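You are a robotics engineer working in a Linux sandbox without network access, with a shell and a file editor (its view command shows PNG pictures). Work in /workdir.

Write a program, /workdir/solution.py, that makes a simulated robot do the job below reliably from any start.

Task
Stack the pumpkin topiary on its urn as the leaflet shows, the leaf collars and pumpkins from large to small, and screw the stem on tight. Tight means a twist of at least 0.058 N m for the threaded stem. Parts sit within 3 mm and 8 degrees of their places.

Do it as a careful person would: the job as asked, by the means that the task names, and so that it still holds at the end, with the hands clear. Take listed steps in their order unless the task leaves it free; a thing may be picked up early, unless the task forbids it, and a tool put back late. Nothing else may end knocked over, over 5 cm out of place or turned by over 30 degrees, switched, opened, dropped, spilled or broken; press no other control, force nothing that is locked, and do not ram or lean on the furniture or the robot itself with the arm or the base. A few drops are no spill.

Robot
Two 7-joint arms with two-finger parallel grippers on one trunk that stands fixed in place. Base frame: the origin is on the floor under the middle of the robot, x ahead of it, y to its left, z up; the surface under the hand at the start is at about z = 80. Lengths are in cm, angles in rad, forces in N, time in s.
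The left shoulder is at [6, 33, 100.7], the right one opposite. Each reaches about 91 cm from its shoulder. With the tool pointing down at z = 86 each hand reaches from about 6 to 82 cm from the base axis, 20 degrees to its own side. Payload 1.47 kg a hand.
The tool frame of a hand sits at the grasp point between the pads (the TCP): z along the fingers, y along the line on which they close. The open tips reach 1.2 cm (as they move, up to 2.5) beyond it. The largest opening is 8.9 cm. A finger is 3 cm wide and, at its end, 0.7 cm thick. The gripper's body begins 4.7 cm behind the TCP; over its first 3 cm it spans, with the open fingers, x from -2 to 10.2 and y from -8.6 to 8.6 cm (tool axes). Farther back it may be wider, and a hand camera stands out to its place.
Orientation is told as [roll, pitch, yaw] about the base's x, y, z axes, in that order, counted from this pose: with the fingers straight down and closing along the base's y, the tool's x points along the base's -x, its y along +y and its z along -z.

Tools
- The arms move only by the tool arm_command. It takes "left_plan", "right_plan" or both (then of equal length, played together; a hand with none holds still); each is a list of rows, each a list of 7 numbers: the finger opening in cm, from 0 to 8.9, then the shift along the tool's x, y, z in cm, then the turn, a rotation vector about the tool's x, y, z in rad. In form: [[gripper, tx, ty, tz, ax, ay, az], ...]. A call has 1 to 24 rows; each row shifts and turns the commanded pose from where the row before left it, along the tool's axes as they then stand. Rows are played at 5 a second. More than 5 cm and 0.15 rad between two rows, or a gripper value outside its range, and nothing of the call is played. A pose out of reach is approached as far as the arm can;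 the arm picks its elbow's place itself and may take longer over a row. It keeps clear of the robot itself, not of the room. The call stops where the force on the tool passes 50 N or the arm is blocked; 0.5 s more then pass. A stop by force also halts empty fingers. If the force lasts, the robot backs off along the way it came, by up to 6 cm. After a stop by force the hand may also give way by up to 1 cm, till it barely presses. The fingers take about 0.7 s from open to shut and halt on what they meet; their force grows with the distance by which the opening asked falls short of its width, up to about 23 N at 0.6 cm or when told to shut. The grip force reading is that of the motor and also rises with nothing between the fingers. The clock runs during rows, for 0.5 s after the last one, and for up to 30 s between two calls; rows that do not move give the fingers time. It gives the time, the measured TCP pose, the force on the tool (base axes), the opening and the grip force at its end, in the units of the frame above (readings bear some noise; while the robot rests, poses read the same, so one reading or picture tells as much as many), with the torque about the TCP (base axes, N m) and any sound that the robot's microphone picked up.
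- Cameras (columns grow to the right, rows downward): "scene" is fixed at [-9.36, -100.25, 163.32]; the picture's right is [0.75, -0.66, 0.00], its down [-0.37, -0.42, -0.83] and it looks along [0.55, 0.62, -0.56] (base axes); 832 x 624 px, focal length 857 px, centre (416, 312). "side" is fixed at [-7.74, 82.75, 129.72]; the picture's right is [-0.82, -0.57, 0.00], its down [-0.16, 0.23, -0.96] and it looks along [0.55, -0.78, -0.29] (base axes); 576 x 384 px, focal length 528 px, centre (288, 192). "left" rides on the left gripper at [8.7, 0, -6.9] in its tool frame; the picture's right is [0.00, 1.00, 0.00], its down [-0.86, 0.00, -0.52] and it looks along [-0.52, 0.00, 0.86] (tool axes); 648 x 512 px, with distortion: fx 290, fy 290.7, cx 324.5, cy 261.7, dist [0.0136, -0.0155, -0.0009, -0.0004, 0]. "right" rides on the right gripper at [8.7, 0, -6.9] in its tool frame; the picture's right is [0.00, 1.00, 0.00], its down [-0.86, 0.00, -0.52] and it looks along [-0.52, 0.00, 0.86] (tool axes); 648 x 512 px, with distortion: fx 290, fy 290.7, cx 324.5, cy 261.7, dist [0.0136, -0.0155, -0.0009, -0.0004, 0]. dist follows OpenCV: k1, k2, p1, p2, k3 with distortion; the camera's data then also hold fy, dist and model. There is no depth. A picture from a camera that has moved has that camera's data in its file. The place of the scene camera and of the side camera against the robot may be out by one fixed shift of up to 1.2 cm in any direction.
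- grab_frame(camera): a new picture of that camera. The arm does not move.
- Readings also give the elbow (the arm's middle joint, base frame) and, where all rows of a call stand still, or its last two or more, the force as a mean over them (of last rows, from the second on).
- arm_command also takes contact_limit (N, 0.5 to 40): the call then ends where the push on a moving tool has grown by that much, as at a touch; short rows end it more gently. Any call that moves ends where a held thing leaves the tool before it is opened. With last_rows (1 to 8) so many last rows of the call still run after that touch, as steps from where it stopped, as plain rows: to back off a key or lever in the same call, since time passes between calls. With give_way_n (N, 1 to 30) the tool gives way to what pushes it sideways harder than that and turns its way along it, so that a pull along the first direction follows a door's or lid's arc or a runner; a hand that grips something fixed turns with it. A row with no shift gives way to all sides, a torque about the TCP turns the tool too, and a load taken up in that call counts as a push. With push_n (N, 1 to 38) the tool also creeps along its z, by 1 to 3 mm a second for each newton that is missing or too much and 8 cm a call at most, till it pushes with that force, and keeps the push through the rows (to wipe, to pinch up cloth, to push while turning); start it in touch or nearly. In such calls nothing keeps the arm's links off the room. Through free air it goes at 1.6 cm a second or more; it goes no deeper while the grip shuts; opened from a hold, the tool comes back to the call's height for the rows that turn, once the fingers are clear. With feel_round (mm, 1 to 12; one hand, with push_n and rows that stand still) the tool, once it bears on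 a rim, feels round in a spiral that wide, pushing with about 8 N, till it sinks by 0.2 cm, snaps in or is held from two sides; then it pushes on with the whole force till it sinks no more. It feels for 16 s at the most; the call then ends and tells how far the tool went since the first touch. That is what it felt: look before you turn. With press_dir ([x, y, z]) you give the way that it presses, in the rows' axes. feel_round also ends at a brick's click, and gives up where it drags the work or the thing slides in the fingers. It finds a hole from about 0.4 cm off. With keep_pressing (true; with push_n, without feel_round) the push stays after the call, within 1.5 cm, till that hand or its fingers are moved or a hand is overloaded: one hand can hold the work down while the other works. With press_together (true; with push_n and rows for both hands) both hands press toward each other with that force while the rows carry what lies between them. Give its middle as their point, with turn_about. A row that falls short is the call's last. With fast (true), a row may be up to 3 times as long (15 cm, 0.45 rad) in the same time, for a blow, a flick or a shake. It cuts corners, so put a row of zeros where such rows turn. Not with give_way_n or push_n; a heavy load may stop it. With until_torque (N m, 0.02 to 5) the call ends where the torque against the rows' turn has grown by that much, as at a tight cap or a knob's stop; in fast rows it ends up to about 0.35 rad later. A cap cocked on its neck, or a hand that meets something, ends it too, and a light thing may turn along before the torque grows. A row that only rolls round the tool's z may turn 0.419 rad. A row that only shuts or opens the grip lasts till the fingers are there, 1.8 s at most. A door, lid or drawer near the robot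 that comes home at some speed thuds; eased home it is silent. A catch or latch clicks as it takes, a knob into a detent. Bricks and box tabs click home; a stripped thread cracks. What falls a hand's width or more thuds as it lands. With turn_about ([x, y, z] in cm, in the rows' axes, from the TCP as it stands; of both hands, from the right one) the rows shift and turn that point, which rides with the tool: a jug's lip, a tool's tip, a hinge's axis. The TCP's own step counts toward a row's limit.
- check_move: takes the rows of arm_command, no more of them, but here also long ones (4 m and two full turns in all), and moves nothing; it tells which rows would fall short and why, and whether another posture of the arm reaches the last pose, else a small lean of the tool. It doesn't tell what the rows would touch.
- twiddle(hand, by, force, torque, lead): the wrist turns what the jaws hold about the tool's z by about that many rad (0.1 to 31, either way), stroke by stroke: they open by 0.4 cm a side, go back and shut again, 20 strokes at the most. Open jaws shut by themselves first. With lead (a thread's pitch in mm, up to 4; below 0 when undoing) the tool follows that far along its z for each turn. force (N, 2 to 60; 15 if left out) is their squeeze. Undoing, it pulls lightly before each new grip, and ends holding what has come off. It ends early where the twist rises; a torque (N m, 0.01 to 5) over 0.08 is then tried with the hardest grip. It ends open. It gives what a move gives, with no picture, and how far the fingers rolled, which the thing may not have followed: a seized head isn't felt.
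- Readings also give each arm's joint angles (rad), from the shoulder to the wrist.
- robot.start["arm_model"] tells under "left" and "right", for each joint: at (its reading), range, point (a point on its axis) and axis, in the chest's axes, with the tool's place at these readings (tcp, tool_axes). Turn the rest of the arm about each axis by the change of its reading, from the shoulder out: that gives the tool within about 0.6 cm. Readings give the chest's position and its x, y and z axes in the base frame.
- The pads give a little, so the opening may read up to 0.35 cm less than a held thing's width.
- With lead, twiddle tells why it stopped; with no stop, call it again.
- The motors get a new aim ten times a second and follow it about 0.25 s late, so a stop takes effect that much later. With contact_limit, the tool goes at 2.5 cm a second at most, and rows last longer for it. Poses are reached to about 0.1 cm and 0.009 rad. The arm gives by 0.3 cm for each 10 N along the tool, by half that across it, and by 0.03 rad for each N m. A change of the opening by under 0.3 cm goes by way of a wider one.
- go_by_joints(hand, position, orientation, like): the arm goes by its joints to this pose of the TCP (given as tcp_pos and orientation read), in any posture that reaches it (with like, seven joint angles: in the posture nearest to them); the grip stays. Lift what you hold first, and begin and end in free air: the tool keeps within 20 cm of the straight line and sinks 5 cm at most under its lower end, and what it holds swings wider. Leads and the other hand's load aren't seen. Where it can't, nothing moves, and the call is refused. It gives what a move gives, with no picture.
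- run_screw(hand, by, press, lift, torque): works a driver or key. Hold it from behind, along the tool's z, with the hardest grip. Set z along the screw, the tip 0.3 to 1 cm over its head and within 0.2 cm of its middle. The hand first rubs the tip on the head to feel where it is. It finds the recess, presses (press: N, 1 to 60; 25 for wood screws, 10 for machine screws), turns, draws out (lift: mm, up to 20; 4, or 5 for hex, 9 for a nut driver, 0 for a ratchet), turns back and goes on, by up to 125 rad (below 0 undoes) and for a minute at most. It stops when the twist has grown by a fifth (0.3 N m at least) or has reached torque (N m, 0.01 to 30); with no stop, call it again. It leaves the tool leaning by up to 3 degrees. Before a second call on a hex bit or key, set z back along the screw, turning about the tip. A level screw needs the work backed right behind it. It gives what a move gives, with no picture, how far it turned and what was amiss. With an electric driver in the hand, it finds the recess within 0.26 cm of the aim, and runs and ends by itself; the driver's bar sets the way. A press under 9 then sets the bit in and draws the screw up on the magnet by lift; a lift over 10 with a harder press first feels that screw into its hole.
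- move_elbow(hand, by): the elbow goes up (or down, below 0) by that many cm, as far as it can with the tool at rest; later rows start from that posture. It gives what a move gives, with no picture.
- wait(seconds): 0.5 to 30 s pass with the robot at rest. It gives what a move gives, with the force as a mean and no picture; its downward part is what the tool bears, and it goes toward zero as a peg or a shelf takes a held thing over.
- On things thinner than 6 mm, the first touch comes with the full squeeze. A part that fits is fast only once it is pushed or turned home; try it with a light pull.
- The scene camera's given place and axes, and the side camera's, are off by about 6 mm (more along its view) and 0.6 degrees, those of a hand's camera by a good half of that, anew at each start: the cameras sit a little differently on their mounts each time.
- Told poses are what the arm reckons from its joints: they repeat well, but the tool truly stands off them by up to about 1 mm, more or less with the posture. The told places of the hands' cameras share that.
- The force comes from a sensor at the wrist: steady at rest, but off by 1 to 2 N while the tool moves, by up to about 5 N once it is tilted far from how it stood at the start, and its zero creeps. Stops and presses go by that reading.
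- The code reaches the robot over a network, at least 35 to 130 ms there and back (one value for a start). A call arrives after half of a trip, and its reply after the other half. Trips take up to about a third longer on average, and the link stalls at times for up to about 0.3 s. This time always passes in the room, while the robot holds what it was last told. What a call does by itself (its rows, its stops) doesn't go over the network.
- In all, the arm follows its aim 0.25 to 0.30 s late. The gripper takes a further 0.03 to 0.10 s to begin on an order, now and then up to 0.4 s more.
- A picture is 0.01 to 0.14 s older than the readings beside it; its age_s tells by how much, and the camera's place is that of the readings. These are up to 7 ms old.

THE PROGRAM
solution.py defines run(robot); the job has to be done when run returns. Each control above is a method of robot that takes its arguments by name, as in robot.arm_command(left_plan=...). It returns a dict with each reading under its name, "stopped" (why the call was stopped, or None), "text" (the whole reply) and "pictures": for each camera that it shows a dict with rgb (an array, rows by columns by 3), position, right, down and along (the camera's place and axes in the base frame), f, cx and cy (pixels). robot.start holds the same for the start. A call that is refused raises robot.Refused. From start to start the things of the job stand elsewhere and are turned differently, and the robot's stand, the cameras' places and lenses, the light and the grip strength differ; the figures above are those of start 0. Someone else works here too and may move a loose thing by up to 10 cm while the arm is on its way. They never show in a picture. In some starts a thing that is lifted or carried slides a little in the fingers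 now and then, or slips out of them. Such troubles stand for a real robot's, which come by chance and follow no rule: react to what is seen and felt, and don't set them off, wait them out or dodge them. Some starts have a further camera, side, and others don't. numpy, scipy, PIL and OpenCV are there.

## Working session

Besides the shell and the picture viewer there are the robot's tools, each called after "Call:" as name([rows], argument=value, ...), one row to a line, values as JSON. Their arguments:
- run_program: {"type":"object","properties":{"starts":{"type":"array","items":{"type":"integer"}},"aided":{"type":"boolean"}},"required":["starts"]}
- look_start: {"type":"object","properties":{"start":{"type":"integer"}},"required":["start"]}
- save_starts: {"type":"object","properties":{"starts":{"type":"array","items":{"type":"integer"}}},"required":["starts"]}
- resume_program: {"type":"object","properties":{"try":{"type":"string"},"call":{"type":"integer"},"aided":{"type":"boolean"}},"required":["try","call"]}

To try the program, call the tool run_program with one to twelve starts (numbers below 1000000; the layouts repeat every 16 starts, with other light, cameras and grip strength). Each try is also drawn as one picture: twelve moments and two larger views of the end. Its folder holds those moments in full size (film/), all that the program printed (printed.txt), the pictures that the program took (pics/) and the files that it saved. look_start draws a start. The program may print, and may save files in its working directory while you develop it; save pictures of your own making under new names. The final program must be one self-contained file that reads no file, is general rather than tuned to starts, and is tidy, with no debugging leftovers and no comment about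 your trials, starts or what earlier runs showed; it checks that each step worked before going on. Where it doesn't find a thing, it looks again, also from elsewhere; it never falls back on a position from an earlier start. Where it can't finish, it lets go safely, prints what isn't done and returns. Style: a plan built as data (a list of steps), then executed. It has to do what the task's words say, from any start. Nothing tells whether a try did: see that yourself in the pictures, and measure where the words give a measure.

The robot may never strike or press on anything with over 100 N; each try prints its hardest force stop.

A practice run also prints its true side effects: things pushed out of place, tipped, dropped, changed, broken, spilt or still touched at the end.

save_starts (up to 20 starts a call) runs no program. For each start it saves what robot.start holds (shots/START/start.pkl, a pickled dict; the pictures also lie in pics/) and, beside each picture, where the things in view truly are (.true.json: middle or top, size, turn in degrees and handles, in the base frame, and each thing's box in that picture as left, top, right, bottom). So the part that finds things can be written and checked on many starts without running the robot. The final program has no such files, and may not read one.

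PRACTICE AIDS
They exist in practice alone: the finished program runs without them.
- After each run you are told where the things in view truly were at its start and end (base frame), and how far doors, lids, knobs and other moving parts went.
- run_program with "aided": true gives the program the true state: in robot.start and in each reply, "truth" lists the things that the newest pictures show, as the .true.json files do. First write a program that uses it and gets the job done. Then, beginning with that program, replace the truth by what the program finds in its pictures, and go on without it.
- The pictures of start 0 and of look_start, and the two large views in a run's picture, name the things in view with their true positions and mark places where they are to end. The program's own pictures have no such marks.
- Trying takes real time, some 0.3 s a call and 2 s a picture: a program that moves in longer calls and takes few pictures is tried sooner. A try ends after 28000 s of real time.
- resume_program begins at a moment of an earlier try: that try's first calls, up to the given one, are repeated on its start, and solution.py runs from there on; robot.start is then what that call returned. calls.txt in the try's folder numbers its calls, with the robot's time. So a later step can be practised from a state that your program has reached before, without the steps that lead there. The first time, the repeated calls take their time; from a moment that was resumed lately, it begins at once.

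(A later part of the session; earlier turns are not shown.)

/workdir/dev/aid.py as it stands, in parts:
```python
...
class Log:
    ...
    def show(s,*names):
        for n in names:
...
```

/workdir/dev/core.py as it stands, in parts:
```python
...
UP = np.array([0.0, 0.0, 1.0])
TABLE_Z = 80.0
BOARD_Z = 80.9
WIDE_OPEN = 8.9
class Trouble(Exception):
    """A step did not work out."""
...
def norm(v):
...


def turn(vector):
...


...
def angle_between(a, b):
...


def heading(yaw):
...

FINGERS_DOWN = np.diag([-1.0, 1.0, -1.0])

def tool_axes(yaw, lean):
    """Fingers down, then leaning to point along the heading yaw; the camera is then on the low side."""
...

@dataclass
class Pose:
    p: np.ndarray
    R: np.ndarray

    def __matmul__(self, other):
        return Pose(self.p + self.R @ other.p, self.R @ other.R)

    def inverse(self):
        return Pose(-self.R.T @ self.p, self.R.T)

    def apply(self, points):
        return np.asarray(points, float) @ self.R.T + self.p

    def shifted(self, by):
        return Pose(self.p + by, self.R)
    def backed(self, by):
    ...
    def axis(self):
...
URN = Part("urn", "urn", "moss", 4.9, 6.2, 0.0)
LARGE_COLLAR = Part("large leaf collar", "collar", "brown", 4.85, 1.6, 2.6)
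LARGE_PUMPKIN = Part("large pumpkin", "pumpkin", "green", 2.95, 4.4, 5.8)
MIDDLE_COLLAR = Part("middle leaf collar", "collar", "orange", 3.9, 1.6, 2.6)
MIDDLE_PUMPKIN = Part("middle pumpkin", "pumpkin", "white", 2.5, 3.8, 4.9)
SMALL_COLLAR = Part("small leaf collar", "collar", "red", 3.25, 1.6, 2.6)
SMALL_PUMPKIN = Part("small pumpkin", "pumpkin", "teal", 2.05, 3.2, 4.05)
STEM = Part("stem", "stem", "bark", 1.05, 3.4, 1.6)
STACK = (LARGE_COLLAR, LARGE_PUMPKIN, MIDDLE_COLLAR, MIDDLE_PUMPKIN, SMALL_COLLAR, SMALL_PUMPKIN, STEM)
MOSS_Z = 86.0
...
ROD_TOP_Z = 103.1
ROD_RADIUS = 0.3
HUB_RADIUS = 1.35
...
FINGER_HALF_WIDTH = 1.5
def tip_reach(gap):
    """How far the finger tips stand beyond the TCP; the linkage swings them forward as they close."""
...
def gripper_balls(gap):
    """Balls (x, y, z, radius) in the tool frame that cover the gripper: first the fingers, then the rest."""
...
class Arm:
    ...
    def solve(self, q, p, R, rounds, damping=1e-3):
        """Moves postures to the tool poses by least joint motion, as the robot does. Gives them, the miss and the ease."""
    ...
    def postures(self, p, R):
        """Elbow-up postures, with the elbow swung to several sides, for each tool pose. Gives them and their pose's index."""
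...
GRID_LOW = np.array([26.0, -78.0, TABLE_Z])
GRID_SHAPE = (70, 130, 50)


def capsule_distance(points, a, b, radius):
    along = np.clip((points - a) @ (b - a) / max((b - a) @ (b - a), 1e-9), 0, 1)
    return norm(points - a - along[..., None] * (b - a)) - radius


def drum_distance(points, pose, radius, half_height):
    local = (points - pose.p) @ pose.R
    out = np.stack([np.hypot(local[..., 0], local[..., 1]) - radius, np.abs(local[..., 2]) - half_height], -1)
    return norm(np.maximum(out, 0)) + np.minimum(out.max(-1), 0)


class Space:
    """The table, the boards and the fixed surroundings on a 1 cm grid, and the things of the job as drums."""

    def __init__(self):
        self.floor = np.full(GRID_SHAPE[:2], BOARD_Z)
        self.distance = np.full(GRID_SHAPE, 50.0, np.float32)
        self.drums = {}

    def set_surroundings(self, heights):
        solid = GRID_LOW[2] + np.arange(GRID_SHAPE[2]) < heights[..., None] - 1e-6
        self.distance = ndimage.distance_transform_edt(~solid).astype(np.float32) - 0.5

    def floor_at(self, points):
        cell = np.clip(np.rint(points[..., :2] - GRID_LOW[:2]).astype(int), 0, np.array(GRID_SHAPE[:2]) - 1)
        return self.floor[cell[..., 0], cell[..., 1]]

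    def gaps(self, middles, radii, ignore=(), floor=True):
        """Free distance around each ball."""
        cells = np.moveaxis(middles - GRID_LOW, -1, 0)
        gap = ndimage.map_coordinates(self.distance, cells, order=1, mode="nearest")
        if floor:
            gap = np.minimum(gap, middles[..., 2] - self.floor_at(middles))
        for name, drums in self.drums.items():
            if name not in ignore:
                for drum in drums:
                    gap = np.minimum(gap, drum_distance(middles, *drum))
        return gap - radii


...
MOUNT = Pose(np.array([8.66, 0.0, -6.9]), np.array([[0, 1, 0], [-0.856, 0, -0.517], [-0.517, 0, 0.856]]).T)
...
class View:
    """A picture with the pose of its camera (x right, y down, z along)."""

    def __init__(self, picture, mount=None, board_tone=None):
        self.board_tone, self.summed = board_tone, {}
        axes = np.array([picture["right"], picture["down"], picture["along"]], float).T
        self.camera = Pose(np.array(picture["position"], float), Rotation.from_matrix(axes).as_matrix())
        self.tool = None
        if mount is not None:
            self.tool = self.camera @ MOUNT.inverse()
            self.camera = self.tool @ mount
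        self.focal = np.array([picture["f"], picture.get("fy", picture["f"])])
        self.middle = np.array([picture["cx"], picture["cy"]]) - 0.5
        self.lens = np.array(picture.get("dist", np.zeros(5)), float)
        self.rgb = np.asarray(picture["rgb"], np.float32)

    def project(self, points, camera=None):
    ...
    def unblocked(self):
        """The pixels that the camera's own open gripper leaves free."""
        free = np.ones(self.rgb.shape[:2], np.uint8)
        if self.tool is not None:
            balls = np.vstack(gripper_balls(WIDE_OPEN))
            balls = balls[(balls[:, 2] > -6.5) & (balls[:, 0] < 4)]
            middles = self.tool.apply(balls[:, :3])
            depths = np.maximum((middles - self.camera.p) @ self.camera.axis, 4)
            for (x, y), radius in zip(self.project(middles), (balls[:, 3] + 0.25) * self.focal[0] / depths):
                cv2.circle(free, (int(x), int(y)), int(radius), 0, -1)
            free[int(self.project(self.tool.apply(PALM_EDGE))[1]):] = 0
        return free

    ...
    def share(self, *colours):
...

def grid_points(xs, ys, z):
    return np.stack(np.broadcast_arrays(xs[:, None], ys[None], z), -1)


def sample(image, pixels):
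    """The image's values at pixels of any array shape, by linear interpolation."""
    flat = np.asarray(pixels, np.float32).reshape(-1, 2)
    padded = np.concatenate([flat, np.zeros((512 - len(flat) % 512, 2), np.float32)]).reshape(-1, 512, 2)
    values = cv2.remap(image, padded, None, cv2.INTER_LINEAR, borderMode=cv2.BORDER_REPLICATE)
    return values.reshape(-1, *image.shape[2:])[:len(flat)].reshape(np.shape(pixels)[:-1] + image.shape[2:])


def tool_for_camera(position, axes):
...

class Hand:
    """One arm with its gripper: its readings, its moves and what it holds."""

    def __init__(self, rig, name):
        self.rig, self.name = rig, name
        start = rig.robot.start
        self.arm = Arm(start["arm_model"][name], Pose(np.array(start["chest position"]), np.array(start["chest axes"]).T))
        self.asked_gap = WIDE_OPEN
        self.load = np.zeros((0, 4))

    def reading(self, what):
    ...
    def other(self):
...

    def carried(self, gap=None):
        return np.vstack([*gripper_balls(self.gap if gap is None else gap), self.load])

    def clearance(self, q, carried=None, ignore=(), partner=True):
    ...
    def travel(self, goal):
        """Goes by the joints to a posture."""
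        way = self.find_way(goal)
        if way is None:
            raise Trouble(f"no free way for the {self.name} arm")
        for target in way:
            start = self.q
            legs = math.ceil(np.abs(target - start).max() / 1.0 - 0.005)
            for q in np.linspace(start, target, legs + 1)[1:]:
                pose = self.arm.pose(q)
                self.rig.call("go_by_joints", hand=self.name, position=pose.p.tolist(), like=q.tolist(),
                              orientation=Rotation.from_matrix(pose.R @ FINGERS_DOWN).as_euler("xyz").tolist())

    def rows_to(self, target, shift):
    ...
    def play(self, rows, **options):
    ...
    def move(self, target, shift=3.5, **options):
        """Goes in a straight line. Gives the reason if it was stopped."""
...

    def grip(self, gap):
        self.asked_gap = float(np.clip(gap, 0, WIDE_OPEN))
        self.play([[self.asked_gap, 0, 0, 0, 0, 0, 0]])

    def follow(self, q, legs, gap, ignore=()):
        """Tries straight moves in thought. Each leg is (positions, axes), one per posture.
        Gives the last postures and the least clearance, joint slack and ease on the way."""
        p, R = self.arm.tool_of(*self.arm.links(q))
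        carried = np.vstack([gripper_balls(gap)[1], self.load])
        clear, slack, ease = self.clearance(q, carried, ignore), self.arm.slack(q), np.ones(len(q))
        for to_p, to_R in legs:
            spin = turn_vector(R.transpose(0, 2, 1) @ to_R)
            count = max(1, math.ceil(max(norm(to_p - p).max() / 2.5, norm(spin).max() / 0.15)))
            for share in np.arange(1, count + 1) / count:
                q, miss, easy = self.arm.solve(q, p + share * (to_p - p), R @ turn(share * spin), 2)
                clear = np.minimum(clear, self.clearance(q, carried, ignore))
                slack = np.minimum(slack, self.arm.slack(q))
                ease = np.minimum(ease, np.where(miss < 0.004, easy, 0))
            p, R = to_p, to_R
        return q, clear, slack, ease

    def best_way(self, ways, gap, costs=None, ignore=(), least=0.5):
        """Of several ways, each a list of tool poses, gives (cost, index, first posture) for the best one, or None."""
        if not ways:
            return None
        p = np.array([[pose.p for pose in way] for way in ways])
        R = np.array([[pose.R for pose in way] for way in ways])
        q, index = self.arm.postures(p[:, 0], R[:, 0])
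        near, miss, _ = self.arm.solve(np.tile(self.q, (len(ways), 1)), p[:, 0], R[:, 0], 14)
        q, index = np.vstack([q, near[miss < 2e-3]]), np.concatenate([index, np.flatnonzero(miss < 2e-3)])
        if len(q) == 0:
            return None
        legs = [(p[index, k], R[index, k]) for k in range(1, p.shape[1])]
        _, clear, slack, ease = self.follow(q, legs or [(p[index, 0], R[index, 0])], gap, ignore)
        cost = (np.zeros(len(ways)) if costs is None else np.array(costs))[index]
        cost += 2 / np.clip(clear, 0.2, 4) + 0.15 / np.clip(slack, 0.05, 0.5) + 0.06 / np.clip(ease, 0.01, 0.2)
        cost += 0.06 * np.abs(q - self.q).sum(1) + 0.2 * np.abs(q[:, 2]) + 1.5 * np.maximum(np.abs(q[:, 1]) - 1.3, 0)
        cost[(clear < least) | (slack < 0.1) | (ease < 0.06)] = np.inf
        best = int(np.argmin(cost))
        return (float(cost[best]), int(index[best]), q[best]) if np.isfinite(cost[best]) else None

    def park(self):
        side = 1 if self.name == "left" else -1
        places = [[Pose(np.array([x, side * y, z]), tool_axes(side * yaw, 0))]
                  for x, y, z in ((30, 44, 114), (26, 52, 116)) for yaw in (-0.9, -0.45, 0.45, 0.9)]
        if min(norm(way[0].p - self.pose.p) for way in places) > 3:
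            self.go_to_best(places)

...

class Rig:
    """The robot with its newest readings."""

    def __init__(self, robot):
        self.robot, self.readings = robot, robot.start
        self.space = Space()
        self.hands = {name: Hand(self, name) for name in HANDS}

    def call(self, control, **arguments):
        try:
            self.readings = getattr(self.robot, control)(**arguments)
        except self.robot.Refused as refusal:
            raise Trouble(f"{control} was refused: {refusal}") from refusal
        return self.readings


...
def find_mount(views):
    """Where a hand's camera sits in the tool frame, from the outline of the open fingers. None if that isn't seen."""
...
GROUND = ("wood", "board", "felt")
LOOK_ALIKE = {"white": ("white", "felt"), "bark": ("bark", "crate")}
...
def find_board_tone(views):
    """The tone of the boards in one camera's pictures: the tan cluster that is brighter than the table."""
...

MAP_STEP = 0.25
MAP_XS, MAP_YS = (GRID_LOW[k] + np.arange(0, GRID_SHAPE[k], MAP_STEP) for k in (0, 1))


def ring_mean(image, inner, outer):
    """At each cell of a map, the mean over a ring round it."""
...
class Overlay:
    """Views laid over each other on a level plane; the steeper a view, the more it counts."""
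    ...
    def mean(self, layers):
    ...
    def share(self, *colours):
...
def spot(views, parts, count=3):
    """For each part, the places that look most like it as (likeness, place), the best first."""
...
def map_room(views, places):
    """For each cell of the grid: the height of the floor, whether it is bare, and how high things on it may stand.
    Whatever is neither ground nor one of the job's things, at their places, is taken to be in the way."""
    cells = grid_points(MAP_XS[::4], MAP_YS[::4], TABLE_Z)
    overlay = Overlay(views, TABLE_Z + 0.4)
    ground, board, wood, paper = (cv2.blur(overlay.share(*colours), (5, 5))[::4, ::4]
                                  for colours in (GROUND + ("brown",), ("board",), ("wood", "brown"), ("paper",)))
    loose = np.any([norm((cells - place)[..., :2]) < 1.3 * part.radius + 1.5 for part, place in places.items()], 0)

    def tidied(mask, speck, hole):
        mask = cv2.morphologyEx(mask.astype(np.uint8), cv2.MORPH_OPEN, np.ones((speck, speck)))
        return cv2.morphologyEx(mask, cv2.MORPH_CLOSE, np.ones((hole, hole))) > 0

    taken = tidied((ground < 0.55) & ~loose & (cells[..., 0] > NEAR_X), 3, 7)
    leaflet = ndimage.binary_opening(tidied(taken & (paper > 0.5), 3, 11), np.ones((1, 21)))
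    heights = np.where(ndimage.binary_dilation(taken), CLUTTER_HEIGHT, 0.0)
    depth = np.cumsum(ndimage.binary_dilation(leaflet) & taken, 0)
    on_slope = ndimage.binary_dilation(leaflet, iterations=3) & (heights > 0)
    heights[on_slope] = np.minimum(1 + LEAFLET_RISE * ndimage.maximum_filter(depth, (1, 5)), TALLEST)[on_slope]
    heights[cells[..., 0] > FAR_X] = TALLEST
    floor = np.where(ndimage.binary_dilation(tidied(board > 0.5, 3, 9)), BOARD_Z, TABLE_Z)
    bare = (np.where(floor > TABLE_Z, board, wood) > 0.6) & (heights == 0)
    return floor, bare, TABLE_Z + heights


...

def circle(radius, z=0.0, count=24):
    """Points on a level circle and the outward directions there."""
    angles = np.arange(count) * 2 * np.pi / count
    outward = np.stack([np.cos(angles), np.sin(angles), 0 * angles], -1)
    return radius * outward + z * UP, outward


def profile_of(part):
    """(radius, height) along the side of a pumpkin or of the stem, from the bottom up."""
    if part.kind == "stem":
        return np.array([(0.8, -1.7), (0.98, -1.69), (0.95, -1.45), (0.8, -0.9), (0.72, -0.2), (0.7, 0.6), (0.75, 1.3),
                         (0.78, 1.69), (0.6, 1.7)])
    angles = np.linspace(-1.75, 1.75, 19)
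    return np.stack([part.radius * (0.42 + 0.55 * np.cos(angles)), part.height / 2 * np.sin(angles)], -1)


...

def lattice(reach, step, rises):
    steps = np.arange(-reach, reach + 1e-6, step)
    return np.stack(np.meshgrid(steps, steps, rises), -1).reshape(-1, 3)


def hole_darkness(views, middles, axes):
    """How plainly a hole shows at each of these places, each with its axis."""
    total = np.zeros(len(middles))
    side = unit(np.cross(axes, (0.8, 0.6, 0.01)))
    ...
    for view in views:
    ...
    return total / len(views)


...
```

```bash
cd /workdir
python3 - <<'E'
p='/workdir/dev/src/30_space.py'; s=open(p).read()
a=s.index("def capsule_distance"); b=s.index("def drum_distance")
s=s[:a]+s[b:]
s=s.replace('''GRID_SHAPE = (70, 130, 50)
''','''GRID_SHAPE = (70, 130, 50)
MAP_STEP = 0.25
MAP_XS, MAP_YS = (GRID_LOW[k] + np.arange(0, GRID_SHAPE[k], MAP_STEP) for k in (0, 1))
''')
a=s.index("class Space")
s=s[:a]+'''def drums_of(part, pose):
    """Drums (pose, radius, half height) that cover a thing. The urn's pose is at the moss, the others' at their middles."""
    if part.kind == "urn":
        rod = (ROD_TOP_Z - MOSS_Z) / 2
        return [(pose.backed(4), 4.1, 2), (pose.backed(0.9), part.radius, 1.2), (pose.backed(-rod), ROD_RADIUS, rod)]
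    if part.kind == "collar":
        return [(pose.backed(0.55), part.radius, 0.25), (pose, HUB_RADIUS, part.height / 2)]
    return [(pose, part.radius, part.height / 2)]


def balls_of(part, pose):
    """Balls (x, y, z, radius) that cover a carried part."""
    if part.kind == "collar":
        middles, radii = np.vstack([circle(part.radius - 0.4, -0.4, 12)[0], np.zeros(3)]), [0.4] * 12 + [0.8]
    elif part.kind == "stem":
        middles, radii = np.outer([-0.8, 0, 0.8], UP), [0.9] * 3
    else:
        middles, radii = circle(part.radius - part.height / 2, 0, 6)[0], [part.height / 2] * 6
    return np.column_stack([pose.apply(middles), radii])


class Space:
    """The table, the boards and the surroundings as maps, and the things of the job by their last known poses."""

    def __init__(self):
        self.poses = {}
        self.set_room(np.full((len(MAP_XS), len(MAP_YS)), BOARD_Z), np.zeros(GRID_SHAPE[:2], bool),
                      np.full(GRID_SHAPE[:2], ROD_TOP_Z))

    def set_room(self, floor, bare, heights):
        self.floor, self.bare = floor, bare
        solid = GRID_LOW[2] + np.arange(GRID_SHAPE[2]) < heights[..., None] - 1e-6
        self.distance = ndimage.distance_transform_edt(~solid).astype(np.float32) - 0.5

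    def floor_at(self, points):
        cell = np.clip(np.rint((points[..., :2] - GRID_LOW[:2]) / MAP_STEP).astype(int), 0, np.array(self.floor.shape) - 1)
        return self.floor[cell[..., 0], cell[..., 1]]

    def gaps(self, middles, radii, ignore=(), floor=True):
        """Free distance around each ball."""
        cells = np.moveaxis(middles - GRID_LOW, -1, 0)
        gap = ndimage.map_coordinates(self.distance, cells, order=1, mode="nearest")
        if floor:
            gap = np.minimum(gap, middles[..., 2] - np.where(np.greater(radii, 1), BOARD_Z - 0.3, self.floor_at(middles)))
        for part, pose in self.poses.items():
            if part not in ignore:
                for drum in drums_of(part, pose):
                    gap = np.minimum(gap, drum_distance(middles, *drum))
        return gap - radii

    def free_spots(self, part, near, count=4):
        """Roomy places on bare, level ground where the part could stand, as its poses there."""
        cells = grid_points(MAP_XS[::4], MAP_YS[::4], self.floor[::4, ::4] + part.height / 2)
        level = np.maximum(*(ndimage.distance_transform_edt(self.bare & (self.floor[::4, ::4] == z)) for z in (TABLE_Z, BOARD_Z)))
        room = self.gaps(cells, part.radius, floor=False)
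        cost = 0.08 * norm(cells - near) + 12 / np.clip(room, 1, 12) + 4 / np.clip(level - part.radius, 0.5, 5)
        cost[(level < part.radius + 1.5) | (room < 3) | (cells[..., 0] < 38) | (cells[..., 0] > 70)] = np.inf
        spots = []
        while len(spots) < count and np.isfinite(cost.min()):
            place = cells[np.unravel_index(cost.argmin(), cost.shape)]
            spots.append(Pose(place, np.eye(3)))
            cost[norm(cells - place) < 9] = np.inf
        return spots


'''
open(p,'w').write(s)

p='/workdir/dev/src/60_survey.py'; s=open(p).read()
s=s.replace("MAP_STEP = 0.25\nMAP_XS, MAP_YS = (GRID_LOW[k] + np.arange(0, GRID_SHAPE[k], MAP_STEP) for k in (0, 1))\n\n\n","")
a=s.index("    floor = np.where(ndimage.binary_dilation(tidied")
s=s[:a]+'''    floor = np.full((len(MAP_XS), len(MAP_YS)), TABLE_Z)
    tan = tidied(Overlay(views, BOARD_Z).share("board") > 0.4, 5, 5)
    for contour in cv2.findContours(tan.astype(np.uint8), cv2.RETR_EXTERNAL, cv2.CHAIN_APPROX_SIMPLE)[0]:
        if cv2.contourArea(contour) * MAP_STEP ** 2 > 60:
            middle, size, angle = cv2.minAreaRect(contour)
            cv2.fillConvexPoly(floor, np.int32(np.rint(cv2.boxPoints((middle, np.add(size, 1), angle)))), BOARD_Z)
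    bare = ((floor[::4, ::4] > TABLE_Z) | (wood > 0.45) | loose) & (heights == 0)
    return floor, bare, TABLE_Z + heights


'''
s=s.replace('''    """For each cell of the grid: the height of the floor, whether it is bare, and how high things on it may stand.''','''    """Maps of the height of the floor, of where it is bare, and of how high things on it may stand.''')
s=s.replace('''    ground, board, wood, paper = (cv2.blur(overlay.share(*colours), (5, 5))[::4, ::4]
                                  for colours in (GROUND + ("brown",), ("board",), ("wood", "brown"), ("paper",)))''','''    ground, wood, paper = (cv2.blur(overlay.share(*colours), (5, 5))[::4, ::4]
                           for colours in (GROUND + ("brown",), ("wood", "brown", "board"), ("paper",)))''')
open(p,'w').write(s)

# move shared helpers to geometry
p='/workdir/dev/src/70_fit.py'; s=open(p).read()
a=s.index("def circle("); b=s.index("def profile_of"); circ=s[a:b]; s=s[:a]+s[b:]
a=s.index("def lattice("); b=s.index("def hole_darkness"); lat=s[a:b]; s=s[:a]+s[b:]
open(p,'w').write(s)
p='/workdir/dev/src/35_view.py'; s=open(p).read()
a=s.index("def grid_points("); b=s.index("def sample("); gp=s[a:b]; s=s[:a]+s[b:]
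s=s.replace("def __init__(self, picture, mount=None, board_tone=None):\n        self.board_tone, self.summed = board_tone, {}","def __init__(self, picture, mount=None, board_tone=None, gap=WIDE_OPEN):\n        self.picture, self.board_tone, self.gap, self.summed = picture, board_tone, gap, {}")
s=s.replace("gripper_balls(WIDE_OPEN)","gripper_balls(self.gap)").replace("own open gripper","own gripper")
open(p,'w').write(s)
p='/workdir/dev/src/10_geom.py'; s=open(p).read()
s=s.replace("FINGERS_DOWN = np.diag",circ+lat+gp+"FINGERS_DOWN = np.diag")
open(p,'w').write(s)

p='/workdir/dev/src/40_hand.py'; s=open(p).read()
s=s.replace('''        self.load = np.zeros((0, 4))
''','''        self.part, self.held = None, None
        self.mount, self.board_tone = None, None
''')
s=s.replace('''    def carried(self, gap=None):
        return np.vstack([*gripper_balls(self.gap if gap is None else gap), self.load])
''','''    def carried(self):
        load = [balls_of(self.part, self.held)] if self.part else []
        return np.vstack([*gripper_balls(self.gap), *load])

    def look(self):
        picture = self.rig.robot.grab_frame(camera=self.name)["pictures"][self.name]
        return View(picture, self.mount or MOUNT, self.board_tone, self.gap)
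''')
s=s.replace("        carried = np.vstack([gripper_balls(gap)[1], self.load])\n","        carried = gripper_balls(gap)[1]\n")
s=s.replace('''                self.rig.call("go_by_joints", hand=self.name, position=pose.p.tolist(), like=q.tolist(),
                              orientation=Rotation.from_matrix(pose.R @ FINGERS_DOWN).as_euler("xyz").tolist())
''','''                angles = Rotation.from_matrix(pose.R @ FINGERS_DOWN).as_euler("xyz")
                reply = self.rig.call("go_by_joints", hand=self.name, position=pose.p.tolist(), like=q.tolist(),
                                      orientation=angles.tolist())
                if reply["stopped"]:
                    raise Trouble(f"the {self.name} arm was stopped: {reply['stopped']}")
''')
a=s.index("    def best_way"); b=s.index("    def park")
s=s[:a]+'''    def best_way(self, ways, gap, costs=0.0, ignore=(), least=0.5):
        """Of several ways, each a list of tool poses, gives the best one as a Route, or None."""
        if not ways:
            return None
        p = np.array([[pose.p for pose in way] for way in ways])
        R = np.array([[pose.R for pose in way] for way in ways])
        q, index = self.arm.postures(p[:, 0], R[:, 0])
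        near, miss, _ = self.arm.solve(np.tile(self.q, (len(ways), 1)), p[:, 0], R[:, 0], 14)
        q, index = np.vstack([q, near[miss < 2e-3]]), np.concatenate([index, np.flatnonzero(miss < 2e-3)])
        if len(q) == 0:
            return None
        legs = [(p[index, k], R[index, k]) for k in range(1, p.shape[1])]
        _, clear, slack, ease = self.follow(q, legs or [(p[index, 0], R[index, 0])], gap, ignore)
        cost = (np.zeros(len(ways)) + costs)[index]
        cost += 2 / np.clip(clear, 0.2, 4) + 0.15 / np.clip(slack, 0.05, 0.5) + 0.06 / np.clip(ease, 0.01, 0.2)
        cost += 0.06 * np.abs(q - self.q).sum(1) + 0.2 * np.abs(q[:, 2]) + 1.5 * np.maximum(np.abs(q[:, 1]) - 1.3, 0)
        cost[(clear < least) | (slack < 0.1) | (ease < 0.06)] = np.inf
        best = int(np.argmin(cost))
        return Route(self, float(cost[best]), q[best], ways[index[best]], int(index[best])) if np.isfinite(cost[best]) else None

'''+s[b:]
a=s.index("    def park"); b=s.index("class Rig")
s=s[:a]+'''    def enter(self, route):
        """Goes to the beginning of a route."""
        if route is None:
            raise Trouble(f"the {self.name} arm can't get there")
        self.travel(route.posture)

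    def park(self):
        places = [[Pose(np.array([x, self.side * y, z]), tool_axes(self.side * yaw, 0))]
                  for x, y, z in ((30, 44, 114), (26, 52, 116)) for yaw in (-0.9, -0.45, 0.45, 0.9)]
        if min(norm(way[0].p - self.pose.p) for way in places) > 3:
            self.enter(self.best_way(places, self.gap))


'''+s[b:]
s=s.replace("        self.rig, self.name = rig, name\n","        self.rig, self.name, self.side = rig, name, 1 if name == \"left\" else -1\n")
s=s.replace('''class Hand:''','''@dataclass
class Route:
    """Tool poses to pass in straight moves, and the posture to begin them in."""
    hand: "Hand"
    cost: float
    posture: np.ndarray
    poses: list
    choice: int


def cheapest(options):
    return min((option for option in options if option), key=lambda option: option.cost, default=None)


class Hand:''')
open(p,'w').write(s)
E
cat > dev/src/75_grip.py <<'E'
# ---------------------------------------------------------------- ways to take and put a part

YAWS = np.arange(24) * np.pi / 12
BACK_OFF = 6.0
# Leans of the tool against the part's axis. With the camera on the low side, the rod passes the gripper's body.
THREADING_LEANS = {"collar": (0.66, 0.55, 0.3), "pumpkin": (0.66, 0.55, 0.3), "stem": (0.0,)}
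MOVING_LEANS = {"collar": (0.0, 0.35, -0.35, 0.6, -0.6), "pumpkin": (0.0, 0.35, -0.35, 0.65, -0.65, -0.95),
                "stem": (0.0, 0.35, -0.35, -0.8, -0.95, -1.1)}


@dataclass
class Grasp:
    """A lean, the route to take the part with it, and the route to put it where it is to go."""
    lean: float
    take: Route
    put: Route

    @property
    def cost(self):
        return self.take.cost + self.put.cost


def opening_for(part):
    return part.grip_width + 2.2


def tool_at(part, pose, yaw, lean):
    """The tool's pose that holds a part by its axis, as deep as the finger tips may go."""
    sine, cosine = math.sin(lean), math.cos(lean)
    height, offset, lowest = {"collar": (0.3, 1.5 * sine, -0.4), "pumpkin": (0.0, 0.6 * sine, 0.4 - part.height / 2),
                              "stem": (0.7, 0.0, -0.6) if abs(lean) < 0.5 else (0.9, -0.9 * sine, -1.35)}[part.kind]
    bite = min(1.3, (height - lowest - FINGER_HALF_WIDTH * abs(sine) + offset * sine) / cosine)
    axes = tool_axes(yaw, lean)
    return pose @ Pose(height * UP - axes @ (offset, 0, tip_reach(part.grip_width) - bite), axes)


def finger_room(space, part, tool):
    """How free the fingers are round a part and on their way to it; below zero they would touch something."""
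    corners = [(x, side * (gap / 2 + y), tip_reach(gap)) for gap in (part.grip_width, opening_for(part))
               for x in (-FINGER_HALF_WIDTH, FINGER_HALF_WIDTH) for side in (-1, 1) for y in (0, 0.7)]
    corners, balls = tool.apply(corners), gripper_balls(opening_for(part))[0]
    if (corners[:, 2] - space.floor_at(corners)).min() < 0.05:
        return -1.0
    return space.gaps(tool.apply(balls[:, :3]), balls[:, 3], (part,), floor=False).min() - 0.15


def table_route(hand, part, poses, lean):
    """The best route down to a part at one of these poses on the table and away again, or None."""
    space, ways, costs = hand.rig.space, [], []
    for pose, yaw in ((pose, yaw) for pose in poses for yaw in YAWS):
        tool = tool_at(part, pose, yaw, lean)
        room = finger_room(space, part, tool)
        if room > 0 and tool.axis[2] < -0.35:
            away = tool.shifted(UP).backed(BACK_OFF)
            load = np.vstack([balls_of(part, pose.shifted(UP + share * (away.p - tool.p - UP))) for share in (0.3, 0.6, 1)])
            squeeze = -min(space.gaps(load[:, :3], load[:, 3], (part,), floor=False).min() - 0.3, 0)
            ways.append([away, tool.backed(2), tool])
            costs.append(1 / min(room + 0.3, 2) + 4 * squeeze + 0.4 * abs(lean) + 3 * abs(tool.R[2, 1]))
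    return hand.best_way(ways, opening_for(part), costs, (part,), least=0.3)


def seat_of(part, urn):
    """The pose of a part in the finished topiary."""
    below = sum(other.height for other in STACK[:STACK.index(part)])
    return urn.shifted((below + part.height / 2) * UP)


def over_rod(part, urn, gap):
    return urn.shifted((ROD_TOP_Z - MOSS_Z + gap + part.height / 2) * UP)


def rod_route(hand, part, lean):
    """The best route that brings a part over the rod, down to its seat and the empty hand away, or None."""
    urn, ways = hand.rig.space.poses[URN], []
    for yaw in YAWS:
        over, seat = (tool_at(part, pose, yaw, lean) for pose in (over_rod(part, urn, 2.5), seat_of(part, urn)))
        ways.append([over.shifted(UP - 6 * lean * heading(yaw)), over, seat, seat.backed(BACK_OFF + 1)])
    return hand.best_way(ways, opening_for(part), 0.0, (part,), least=0.5)


def threading_grasp(hands, part, pose):
    options = []
    for hand, lean in ((hand, lean) for hand in hands for lean in THREADING_LEANS[part.kind]):
        put = rod_route(hand, part, lean)
        take = put and table_route(hand, part, [pose], lean)
        options.append(take and Grasp(lean, take, put))
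    return cheapest(options)


def setting_route(hand, part, lean):
    """The best route that stands a part upright on a free spot from which it can be threaded, or None."""
    space = hand.rig.space
    return table_route(hand, part, space.free_spots(part, np.array([48, 18 * hand.side - 8, TABLE_Z]), 3), lean)


def moving_grasp(hands, part, pose):
    takes = [(lean, table_route(hand, part, [pose], lean)) for hand in hands for lean in MOVING_LEANS[part.kind]]
    options = []
    for lean, take in sorted((one for one in takes if one[1]), key=lambda one: one[1].cost):
        if not options or take.cost < cheapest(options).cost - 2.5:
            put = setting_route(take.hand, part, lean)
            options += [Grasp(lean, take, put)] if put else []
    return cheapest(options)


def looking_route(hand, part, place):
    """The best route to three views of a place from above, or None."""
    ways, costs = [], []
    near, spread = (29.0, 7.0) if part is URN else (15.5, 5.0)
    for distance, lean in ((near, -0.2), (near + 2, -0.55), (near, 0.1), (near, 0.4), (near + 7, -0.2), (near + 7, 0.3)):
        for yaw in YAWS[::2]:
            slant = max(0, lean + 0.15)
            middle = place + distance * (math.cos(slant) * UP - math.sin(slant) * heading(yaw))
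            eyes = np.array([middle + spread * heading(yaw + angle) for angle in (np.pi, 1.05, -1.05)])
            sights = place + np.linspace(0.1, 1, 12)[:, None, None] * (eyes - place)
            hidden = (hand.rig.space.gaps(sights, 0.7 * part.radius, (part,), floor=False) < 0).any(0).sum()
            ways.append([tool_for_camera(eye, tool_axes(yaw, lean)) for eye in eyes])
            costs.append(1.2 * abs(lean + 0.2) + 0.25 * (distance - near) + 1.0 * hidden * (part is not URN))
    return hand.best_way(ways, WIDE_OPEN, costs, least=1.5)


E
cat > dev/src/80_job.py <<'E'
# ---------------------------------------------------------------- the job

SURVEY_Z = 112.0
SURVEY_STOPS = {"right": ((50, -48, 0.3), (62, -40, 0.2), (50, -28, 0.1), (62, -18, 0.0), (50, -8, 0.0)),
                "left": ((50, 22, -0.6), (62, 12, -0.5), (50, 4, -0.3), (68, -2, -0.3))}
LEAST_LIKENESS = {"urn": 0.4, "collar": 0.35, "pumpkin": 0.35, "stem": 0.14}
LEAST_FIT = {"urn": 0.3, "collar": 0.6, "pumpkin": 0.35, "stem": 0.58}
UPRIGHT = 0.09
TIGHT = 0.11
ATTEMPTS = 8


class Job(Rig):
    """The steps of the plan."""

    def __init__(self, robot):
        super().__init__(robot)
        self.stacked = []
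        self.random = np.random.default_rng(0)

    @property
    def loose(self):
        return [part for part in (URN, *STACK) if part not in self.stacked and all(hand.part != part for hand in self.hands.values())]

    @property
    def free_hands(self):
        return [hand for hand in self.hands.values() if hand.part is None]

    def take_over(self, route):
        """Clears the other arm away and goes to the beginning of a route."""
        route.hand.other.park()
        route.hand.enter(route)

    def views_along(self, hand, stops, spread):
        """Pictures from high above the stops, each (x, y, yaw), scattered by this spread."""
        hand.other.park()
        hand.grip(WIDE_OPEN)
        views = []
        for stop in stops:
            x, y, yaw = stop + self.random.uniform(-1, 1, 3) * (spread, spread, spread / 15)
            turns = np.array([0, -0.3, 0.3, -0.6, 0.6])
            ways = [[Pose(np.array([x, y, SURVEY_Z]), tool_axes(yaw + by, 0))] for by in turns]
            route = hand.best_way(ways, WIDE_OPEN, 2 * np.abs(turns))
            if route:
                hand.enter(route)
                views.append(hand.look())
        return views

    def calibrate(self, hand, views):
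        """Learns where the hand's camera sits and how it shows colours. Gives the views with that applied."""
        for attempt in range(4):
            hand.mount = find_mount(views) or find_mount(views[-2:])
            hand.board_tone = find_board_tone(views)
            if hand.mount and hand.board_tone is not None:
                return [View(view.picture, hand.mount, hand.board_tone) for view in views]
            views = views + self.views_along(hand, [(56, -8 + 10 * hand.side, -0.4 * hand.side)] * 2, 6)
        raise Trouble(f"the {hand.name} camera could not be calibrated")

    def overview(self, spread):
        views = []
        for hand in self.free_hands:
            taken = self.views_along(hand, SURVEY_STOPS[hand.name], spread)
            views += taken if hand.mount else self.calibrate(hand, taken)
        return views

    def notice(self, views, parts):
        """Notes where these things show in the views, if not where they were thought to be. Gives those that show."""
        seen = []
        for part, ((score, place), *_) in spot(views, parts, 1).items():
            if score > LEAST_LIKENESS[part.kind]:
                seen.append(part)
                if part not in self.space.poses or norm((self.space.poses[part].p - place)[:2]) > 1.5:
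                    self.space.poses[part] = Pose(place, np.eye(3))
        return seen

    def survey(self):
        """Finds the urn, the parts and whatever is in the way."""
        views = []
        for attempt in range(3):
            views += self.overview(4 * attempt)
            missing = set(self.loose) - set(self.notice(views, self.loose))
            if not missing:
                self.space.set_room(*map_room(views, {part: pose.p for part, pose in self.space.poses.items()}))
                return
        raise Trouble("not found: " + ", ".join(sorted(part.name for part in missing)))

    def inspect(self, part, place):
        """Measures a thing from close by. Gives its pose or None, and the views."""
        route = cheapest(looking_route(hand, part, place) for hand in self.free_hands)
        if route is None:
            return None, []
        hand = route.hand
        hand.grip(WIDE_OPEN)
        self.take_over(route)
        views = [hand.look()]
        for pose in route.poses[1:]:
            hand.go(pose)
            views.append(hand.look())
        pose, fit = measure(views, part, place)
        return (pose if fit > LEAST_FIT[part.kind] else None), views

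    def locate(self, part):
        """Measures a thing where it was last seen; if it isn't there, searches near by and then all over."""
        places = [self.space.poses[part].p] if part in self.space.poses else []
        for attempt in range(4):
            looks = 0
            while places and looks < 4:
                pose, views = self.inspect(part, places.pop(0))
                looks += 1
                if pose:
                    self.space.poses[part] = pose
                    return pose
                if views:
                    score, place = spot(views, [part], 1)[part][0]
                    if score > LEAST_LIKENESS[part.kind] and looks % 2:
                        self.space.poses[part] = Pose(place, np.eye(3))
                        places.insert(0, place)
            self.space.poses.pop(part, None)
            views = self.overview(3 * attempt)
            self.notice(views, self.loose)
            places = [place for score, place in spot(views, [part])[part] if score > 0.6 * LEAST_LIKENESS[part.kind]]
        raise Trouble(f"the {part.name} was not found")

    def check_grip(self, hand):
        if abs(hand.gap - hand.part.grip_width) > 0.5:
            raise Trouble(f"the {hand.part.name} is not in the fingers")

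    def take(self, part, route):
        hand, (away, near, at) = route.hand, route.poses
        pose = self.space.poses[part]
        hand.grip(opening_for(part))
        self.take_over(route)
        if presence(hand.look(), part, pose) < 0.25:
            raise Trouble(f"the {part.name} is no longer there")
        hand.go(near, shift=1.0, contact_limit=6)
        if hand.move(at, shift=0.4, contact_limit=5) and norm(hand.pose.p - at.p) > 0.35:
            raise Trouble(f"the fingers met something at the {part.name}")
        hand.grip(0)
        hand.part, hand.held = part, hand.pose.inverse() @ pose
        hand.held.p[1] = (at.inverse() @ pose).p[1]
        self.check_grip(hand)
        del self.space.poses[part]
        hand.go(at.shifted(UP), shift=0.5)
        hand.go(away, shift=2.0)
        self.check_grip(hand)

    def let_go(self, hand, away):
        self.space.poses[hand.part] = hand.pose @ hand.held
        hand.grip(opening_for(hand.part) - 0.6)
        hand.part = None
        hand.go(away, shift=2.0)

    def set_down(self, route):
        hand, (away, near, at) = route.hand, route.poses
        self.take_over(route)
        self.check_grip(hand)
        if not hand.move(at.shifted(0.7 * UP), shift=1.0, contact_limit=5):
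            hand.move(at.shifted(-0.5 * UP), shift=0.15, contact_limit=3)
        self.let_go(hand, away)

    def thread(self, route):
        """Brings the held part onto the tip of the rod."""
        hand, part = route.hand, route.hand.part
        self.take_over(route)
        self.check_grip(hand)
        view = hand.look()
        urn, axes = self.space.poses[URN], route.poses[1].R

        def tool_for(pose):
            return Pose(pose.p - axes @ hand.held.p, axes)
        hand.go(tool_for(over_rod(part, urn, 2.5)))
        hand.go(tool_for(over_rod(part, urn, 0.7)), shift=1.0)
        if hand.move(tool_for(over_rod(part, urn, -1.5)), shift=0.2, contact_limit=3):
            self.check_grip(hand)
            hand.play([[0, 0, 0, 0, 0, 0, 0]] * 3, push_n=3, feel_round=5, press_dir=(axes.T @ -UP).tolist())
        self.check_grip(hand)

    def slide_down(self, hand):
        part, urn = hand.part, self.space.poses[URN]
        seat = seat_of(part, urn)

        def above():
            return (hand.pose @ hand.held).p[2] - seat.p[2]
        if above() > over_rod(part, urn, -0.9).p[2] - seat.p[2]:
            raise Trouble(f"the {part.name} did not go onto the rod")
        if above() > 1.0:
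            hand.move(hand.pose.shifted((0.8 - above()) * UP), shift=1.0, contact_limit=8)
        hand.move(hand.pose.shifted((-0.6 - above()) * UP), shift=0.3, contact_limit=4)
        self.let_go(hand, hand.pose.backed(BACK_OFF))
        self.space.poses[part] = seat

    def tighten(self, hand):
        for _ in range(4):
            reply = self.call("twiddle", hand=hand.name, by=25, force=15, torque=TIGHT, lead=1.0)
            if reply["stopped"]:
                break
        hand.asked_gap = hand.gap
        self.let_go(hand, hand.pose.backed(BACK_OFF))

    def recover(self):
        """After trouble: frees the hands, and stands what they still hold on the table."""
        for hand in self.hands.values():
            if hand.part and abs(hand.gap - hand.part.grip_width) > 0.5:
                self.space.poses.setdefault(hand.part, Pose(np.array([*hand.pose.p[:2], TABLE_Z + 2]), np.eye(3)))
                hand.part = None
            if hand.part:
                hand.move(hand.pose.shifted(3 * UP), contact_limit=10)
                lean = angle_between(hand.held.axis, -UP) * np.sign(-hand.held.axis[0])
                route = setting_route(hand, hand.part, lean)
                if route is None:
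                    raise Trouble(f"no free spot for the {hand.part.name}")
                self.set_down(route)
            elif hand.pose.p[2] < SURVEY_Z - 3:
                hand.grip(max(hand.gap + 1, hand.asked_gap))
                hand.move(hand.pose.backed(4), shift=1.0, contact_limit=10)

    def fit_on(self, part):
        """Puts a part on the rod; one that lies badly for that is first stood on a free spot."""
        for _ in range(ATTEMPTS):
            try:
                pose = self.locate(part)
                hands = list(self.hands.values())
                grasp = angle_between(pose.axis, UP) < UPRIGHT and threading_grasp(hands, part, stood_up(part, pose))
                if not grasp:
                    grasp = moving_grasp(hands, part, with_level_y(pose))
                    if grasp is None:
                        raise Trouble(f"no way to take the {part.name}")
                    self.take(part, grasp.take)
                    self.set_down(grasp.put)
                    continue
                self.space.poses[part] = stood_up(part, pose)
                self.take(part, grasp.take)
                self.thread(rod_route(grasp.put.hand, part, grasp.lean))
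                (self.tighten if part is STEM else self.slide_down)(grasp.put.hand)
                self.stacked.append(part)
                return
            except Trouble as trouble:
                print(f"Trouble with the {part.name}: {trouble}")
                self.recover()
        raise Trouble(f"the {part.name} could not be fitted")

    def withdraw(self):
        for hand in self.hands.values():
            hand.park()


def stood_up(part, pose):
    return Pose(pose.p + (pose.axis - UP) * 0.45 * part.height, np.eye(3))


def with_level_y(pose):
    return Pose(pose.p, turn([0, 0, math.atan2(pose.axis[1], pose.axis[0])]) @ turn([0, angle_between(UP, pose.axis), 0]))


def presence(view, part, pose):
    """The share of the part's own colour where the part should show."""
    points = pose.apply(circle(0.8, 0.3)[0] if part.kind == "collar" else circle(0.5 * part.radius)[0])
    colours = ("twine", "brown", "orange") if part.kind == "collar" else LOOK_ALIKE.get(part.colour, (part.colour,))
    return float(sample(view.share(*colours), view.project(points)).mean())


PLAN = [
    ("find the things", Job.survey),
    ("measure the urn", Job.locate, URN),
    *((f"stack the {part.name}", Job.fit_on, part) for part in STACK[:-1]),
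    ("screw the stem on tight", Job.fit_on, STEM),
    ("take the hands away", Job.withdraw),
]


def run(robot):
    job = Job(robot)
    for number, (_, step, *arguments) in enumerate(PLAN):
        try:
            step(job, *arguments)
        except Trouble as trouble:
            print(f"Stopped: {trouble}. Not done: " + "; ".join(title for title, *_ in PLAN[number:]))
            return
    print("The topiary is stacked and its stem is tight.")
E
python3 - <<'E'
p='/workdir/dev/src/40_hand.py'; s=open(p).read()
s=s.replace('''    def grip(self, gap):
        self.asked_gap = float(np.clip(gap, 0, WIDE_OPEN))
        self.play([[self.asked_gap, 0, 0, 0, 0, 0, 0]])
''','''    def go(self, target, **options):
        """Goes in a straight line through free air."""
        stopped = self.move(target, **options)
        if stopped:
            raise Trouble(f"the {self.name} arm was stopped: {stopped}")

    def grip(self, gap):
        self.asked_gap = float(np.clip(gap, 0, WIDE_OPEN))
        if abs(self.asked_gap - self.gap) > 0.15:
            self.play([[self.asked_gap, 0, 0, 0, 0, 0, 0]])
''')
open(p,'w').write(s)
E
cat > dev/hook.py <<'E'


# ======== development hooks (not in the final program)
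import pickle as _pk, time as _tm, sys as _sys
np.set_printoptions(precision=2, suppress=True, linewidth=200)
_SHORT = {URN: 'urn', LARGE_COLLAR: 'cL', LARGE_PUMPKIN: 'pL', MIDDLE_COLLAR: 'cM', MIDDLE_PUMPKIN: 'pM', SMALL_COLLAR: 'cS', SMALL_PUMPKIN: 'pS', STEM: 'stem'}
_T, _LOG, _STACK, _N = {}, [], [], [0]
def _tname(t):
    if t['name'] == 'leaf collar': return {8.4: 'cL', 6.8: 'cM', 5.7: 'cS'}[t['size'][0]]
    return {'large topiary pumpkin': 'pL', 'middle-sized topiary pumpkin': 'pM', 'small topiary pumpkin': 'pS', 'threaded stem': 'stem', 'topiary urn': 'urn'}.get(t['name'])
class _Spy:
    def __init__(s, r): s.r = r; s.start = r.start; s.Refused = r.Refused; s.t = 0; s.see(r.start)
    def see(s, d):
        for t in d.get('truth') or []:
            if _tname(t):
                n = _tname(t); _T[n] = t
    def __getattr__(s, k):
        def f(**a):
            _N[0] += 1; d = getattr(s.r, k)(**a); s.see(d); s.t = d.get('time', s.t)
            if k != 'grab_frame' and (d.get('stopped') or k == 'twiddle' or 'feel_round' in a or 'sound' in d['text'] or 'thud' in d['text']):
                h = a.get('hand') or ('left' if 'left_plan' in a else 'right')
                ex = [l for l in d['text'].split('\n') if l and not l.startswith(('left_', 'right_', 'time', 'chest', 'stopped'))]
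                print(f'    #{_N[0]} {_STACK[-1] if _STACK else ""} {k} {"FEEL" if "feel_round" in a else ""} stop={str(d["stopped"])[:70]} z={d[h+"_tcp_pos"][2]:.2f} F={np.array(d[h+"_force"])} gap={d[h+"_finger_gap"]}', str(ex)[:260])
            return d
        return f
_look = Hand.look
def _look2(s):
    v = _look(s); p = dict(v.picture)
    _LOG.append(dict(tag='/'.join(_STACK), n=_N[0], cam=s.name, pic=p, T=dict(_T), gap=s.gap, mount=s.mount and (s.mount.p, s.mount.R), tone=s.board_tone,
                     part=s.part and _SHORT[s.part], held=s.part and (s.held.p.copy(), s.held.R), poses={_SHORT[k]: (x.p, x.R) for k, x in s.rig.space.poses.items()}))
    if s.part and _T:
        t = _T[_SHORT[s.part]]; d = np.array(t['centre']) - (v.tool @ s.held).p
        print(f'    #{_N[0]} HELD {_SHORT[s.part]} true-thought {d} in tool {v.tool.R.T @ d} tilt {t["tilt"]} gap {s.gap}; urn true-thought {np.array(_T["urn"]["centre"][:2]) - s.rig.space.poses[URN].p[:2]}')
    return v
Hand.look = _look2
def _wrap(name):
    f = getattr(Job, name)
    def g(s, *a, **k):
        _STACK.append(name + ''.join(' ' + _SHORT[x] for x in a if isinstance(x, Part)))
        try: return f(s, *a, **k)
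        finally: _STACK.pop()
    setattr(Job, name, g)
for _n in [n for n, f in vars(Job).items() if callable(f) and not n.startswith('_') and n not in ('check_grip', 'take_over')]: _wrap(_n)
PLAN = [(t, getattr(Job, f.__name__), *a) for t, f, *a in PLAN]
_measure = measure
def measure(views, part, place):
    pose, fit = _measure(views, part, place); t = _T.get(_SHORT[part])
    print(f'  #{_N[0]} measured {_SHORT[part]} {pose.p} tilt {np.degrees(angle_between(pose.axis, UP)):.0f} fit {fit:.2f}', f'| err {pose.p - t["centre"]} tilt {t["tilt"]}' if t else '')
    return pose, fit
def _show(name):
    f = globals()[name]
    def g(*a):
        t0 = _tm.process_time(); r = f(*a)
        print(f'  {name}', r and f'{r.take.hand.name} lean {r.lean} cost {r.take.cost:.1f}+{r.put.cost:.1f} to {r.put.poses[2].p}' if isinstance(r, Grasp) or not r else '', f'{_tm.process_time() - t0:.1f}s'); return r
    globals()[name] = g
_show('threading_grasp'); _show('moving_grasp')
_presence = presence
def presence(*a):
    r = _presence(*a); print(f'    #{_N[0]} presence {_SHORT[a[1]]} {r:.2f}'); return r
_run = run
def run(robot):
    spy = _Spy(robot)
    try: _run(spy)
    finally:
        print('sim time', spy.t, 'calls', _N[0], 'pics', len(_LOG), 'cpu %.0f' % _tm.process_time())
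        for e in _LOG: e['pic']['rgb'] = cv2.imencode('.png', e['pic']['rgb'])[1]
        _pk.dump(_LOG, open('log.pkl', 'wb'))
E
cat > dev/mk.sh <<'E'
#!/bin/bash
cd /workdir; dev/build.sh; if [ "$1" = final ]; then cp dev/core.py solution.py; else cat dev/core.py dev/hook.py > solution.py; fi; python3 -c "import solution"
E
chmod +x dev/mk.sh; dev/mk.sh; df -h /workdir | tail -1
```

```text
/dev/vda        252G  2.5G   79G   4% /
```

Call:
run_program(starts=[1], aided=true)

```text
start 1: the program ran to its end; ended at 0 s after 0 calls; force stops 0; side effects: none; picture: runs/009_start1/film.png
truly, at the start (base frame, cm): topiary urn middle [51.3, -15.2, 91.5], turned -156.0 degrees; leaf collar middle [56.9, -51.1, 81.7], turned 33.0 degrees; large topiary pumpkin middle [62.3, 10.8, 83.1], turned -72.0 degrees; leaf collar middle [64.0, -30.1, 81.7], turned -133.0 degrees; middle-sized topiary pumpkin middle [64.5, -0.2, 82.8], turned 70.0 degrees; leaf collar middle [50.6, -39.4, 81.7], turned 104.0 degrees; small topiary pumpkin middle [76.3, 9.2, 81.6], turned -101.0 degrees; threaded stem middle [54.2, -30.9, 82.6], turned 44.0 degrees; mini pumpkin middle [56.7, 28.0, 83.6], turned 118.0 degrees; topiary pumpkin board middle [61.1, 4.7, 80.4], turned -84.0 degrees; mini pumpkin middle [63.0, 29.5, 83.6], turned -5.0 degrees; wooden crate middle [60.0, 36.0, 85.5], turned 0.0 degrees; tall foam gourd middle [62.0, 36.7, 87.5], turned -76.0 degrees
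truly, at the end (base frame, cm): topiary urn middle [51.3, -15.2, 91.5], turned -156.0 degrees; leaf collar middle [56.9, -51.1, 81.7], turned 33.0 degrees; large topiary pumpkin middle [62.3, 10.8, 83.1], turned -72.0 degrees; leaf collar middle [64.0, -30.1, 81.7], turned -133.0 degrees; middle-sized topiary pumpkin middle [64.5, -0.2, 82.8], turned 70.0 degrees; leaf collar middle [50.6, -39.4, 81.7], turned 104.0 degrees; small topiary pumpkin middle [76.3, 9.2, 81.6], turned -101.0 degrees; threaded stem middle [54.2, -30.9, 82.6], turned 44.0 degrees; mini pumpkin middle [56.7, 28.0, 83.6], turned 118.0 degrees; topiary pumpkin board middle [61.1, 4.7, 80.4], turned -84.0 degrees; mini pumpkin middle [63.0, 29.5, 83.6], turned -5.0 degrees; wooden crate middle [60.0, 36.0, 85.5], turned 0.0 degrees; tall foam gourd middle [62.0, 36.7, 87.5], turned -76.0 degrees
Stopped: the right arm can't get there. Not done: find the things; measure the urn; stack the large leaf collar; stack the large pumpkin; stack the middle leaf collar; stack the middle pumpkin; stack the small leaf collar; stack the small pumpkin; screw the stem on tight; take the hands away
sim time 0 calls 0 pics 0 cpu 0
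```

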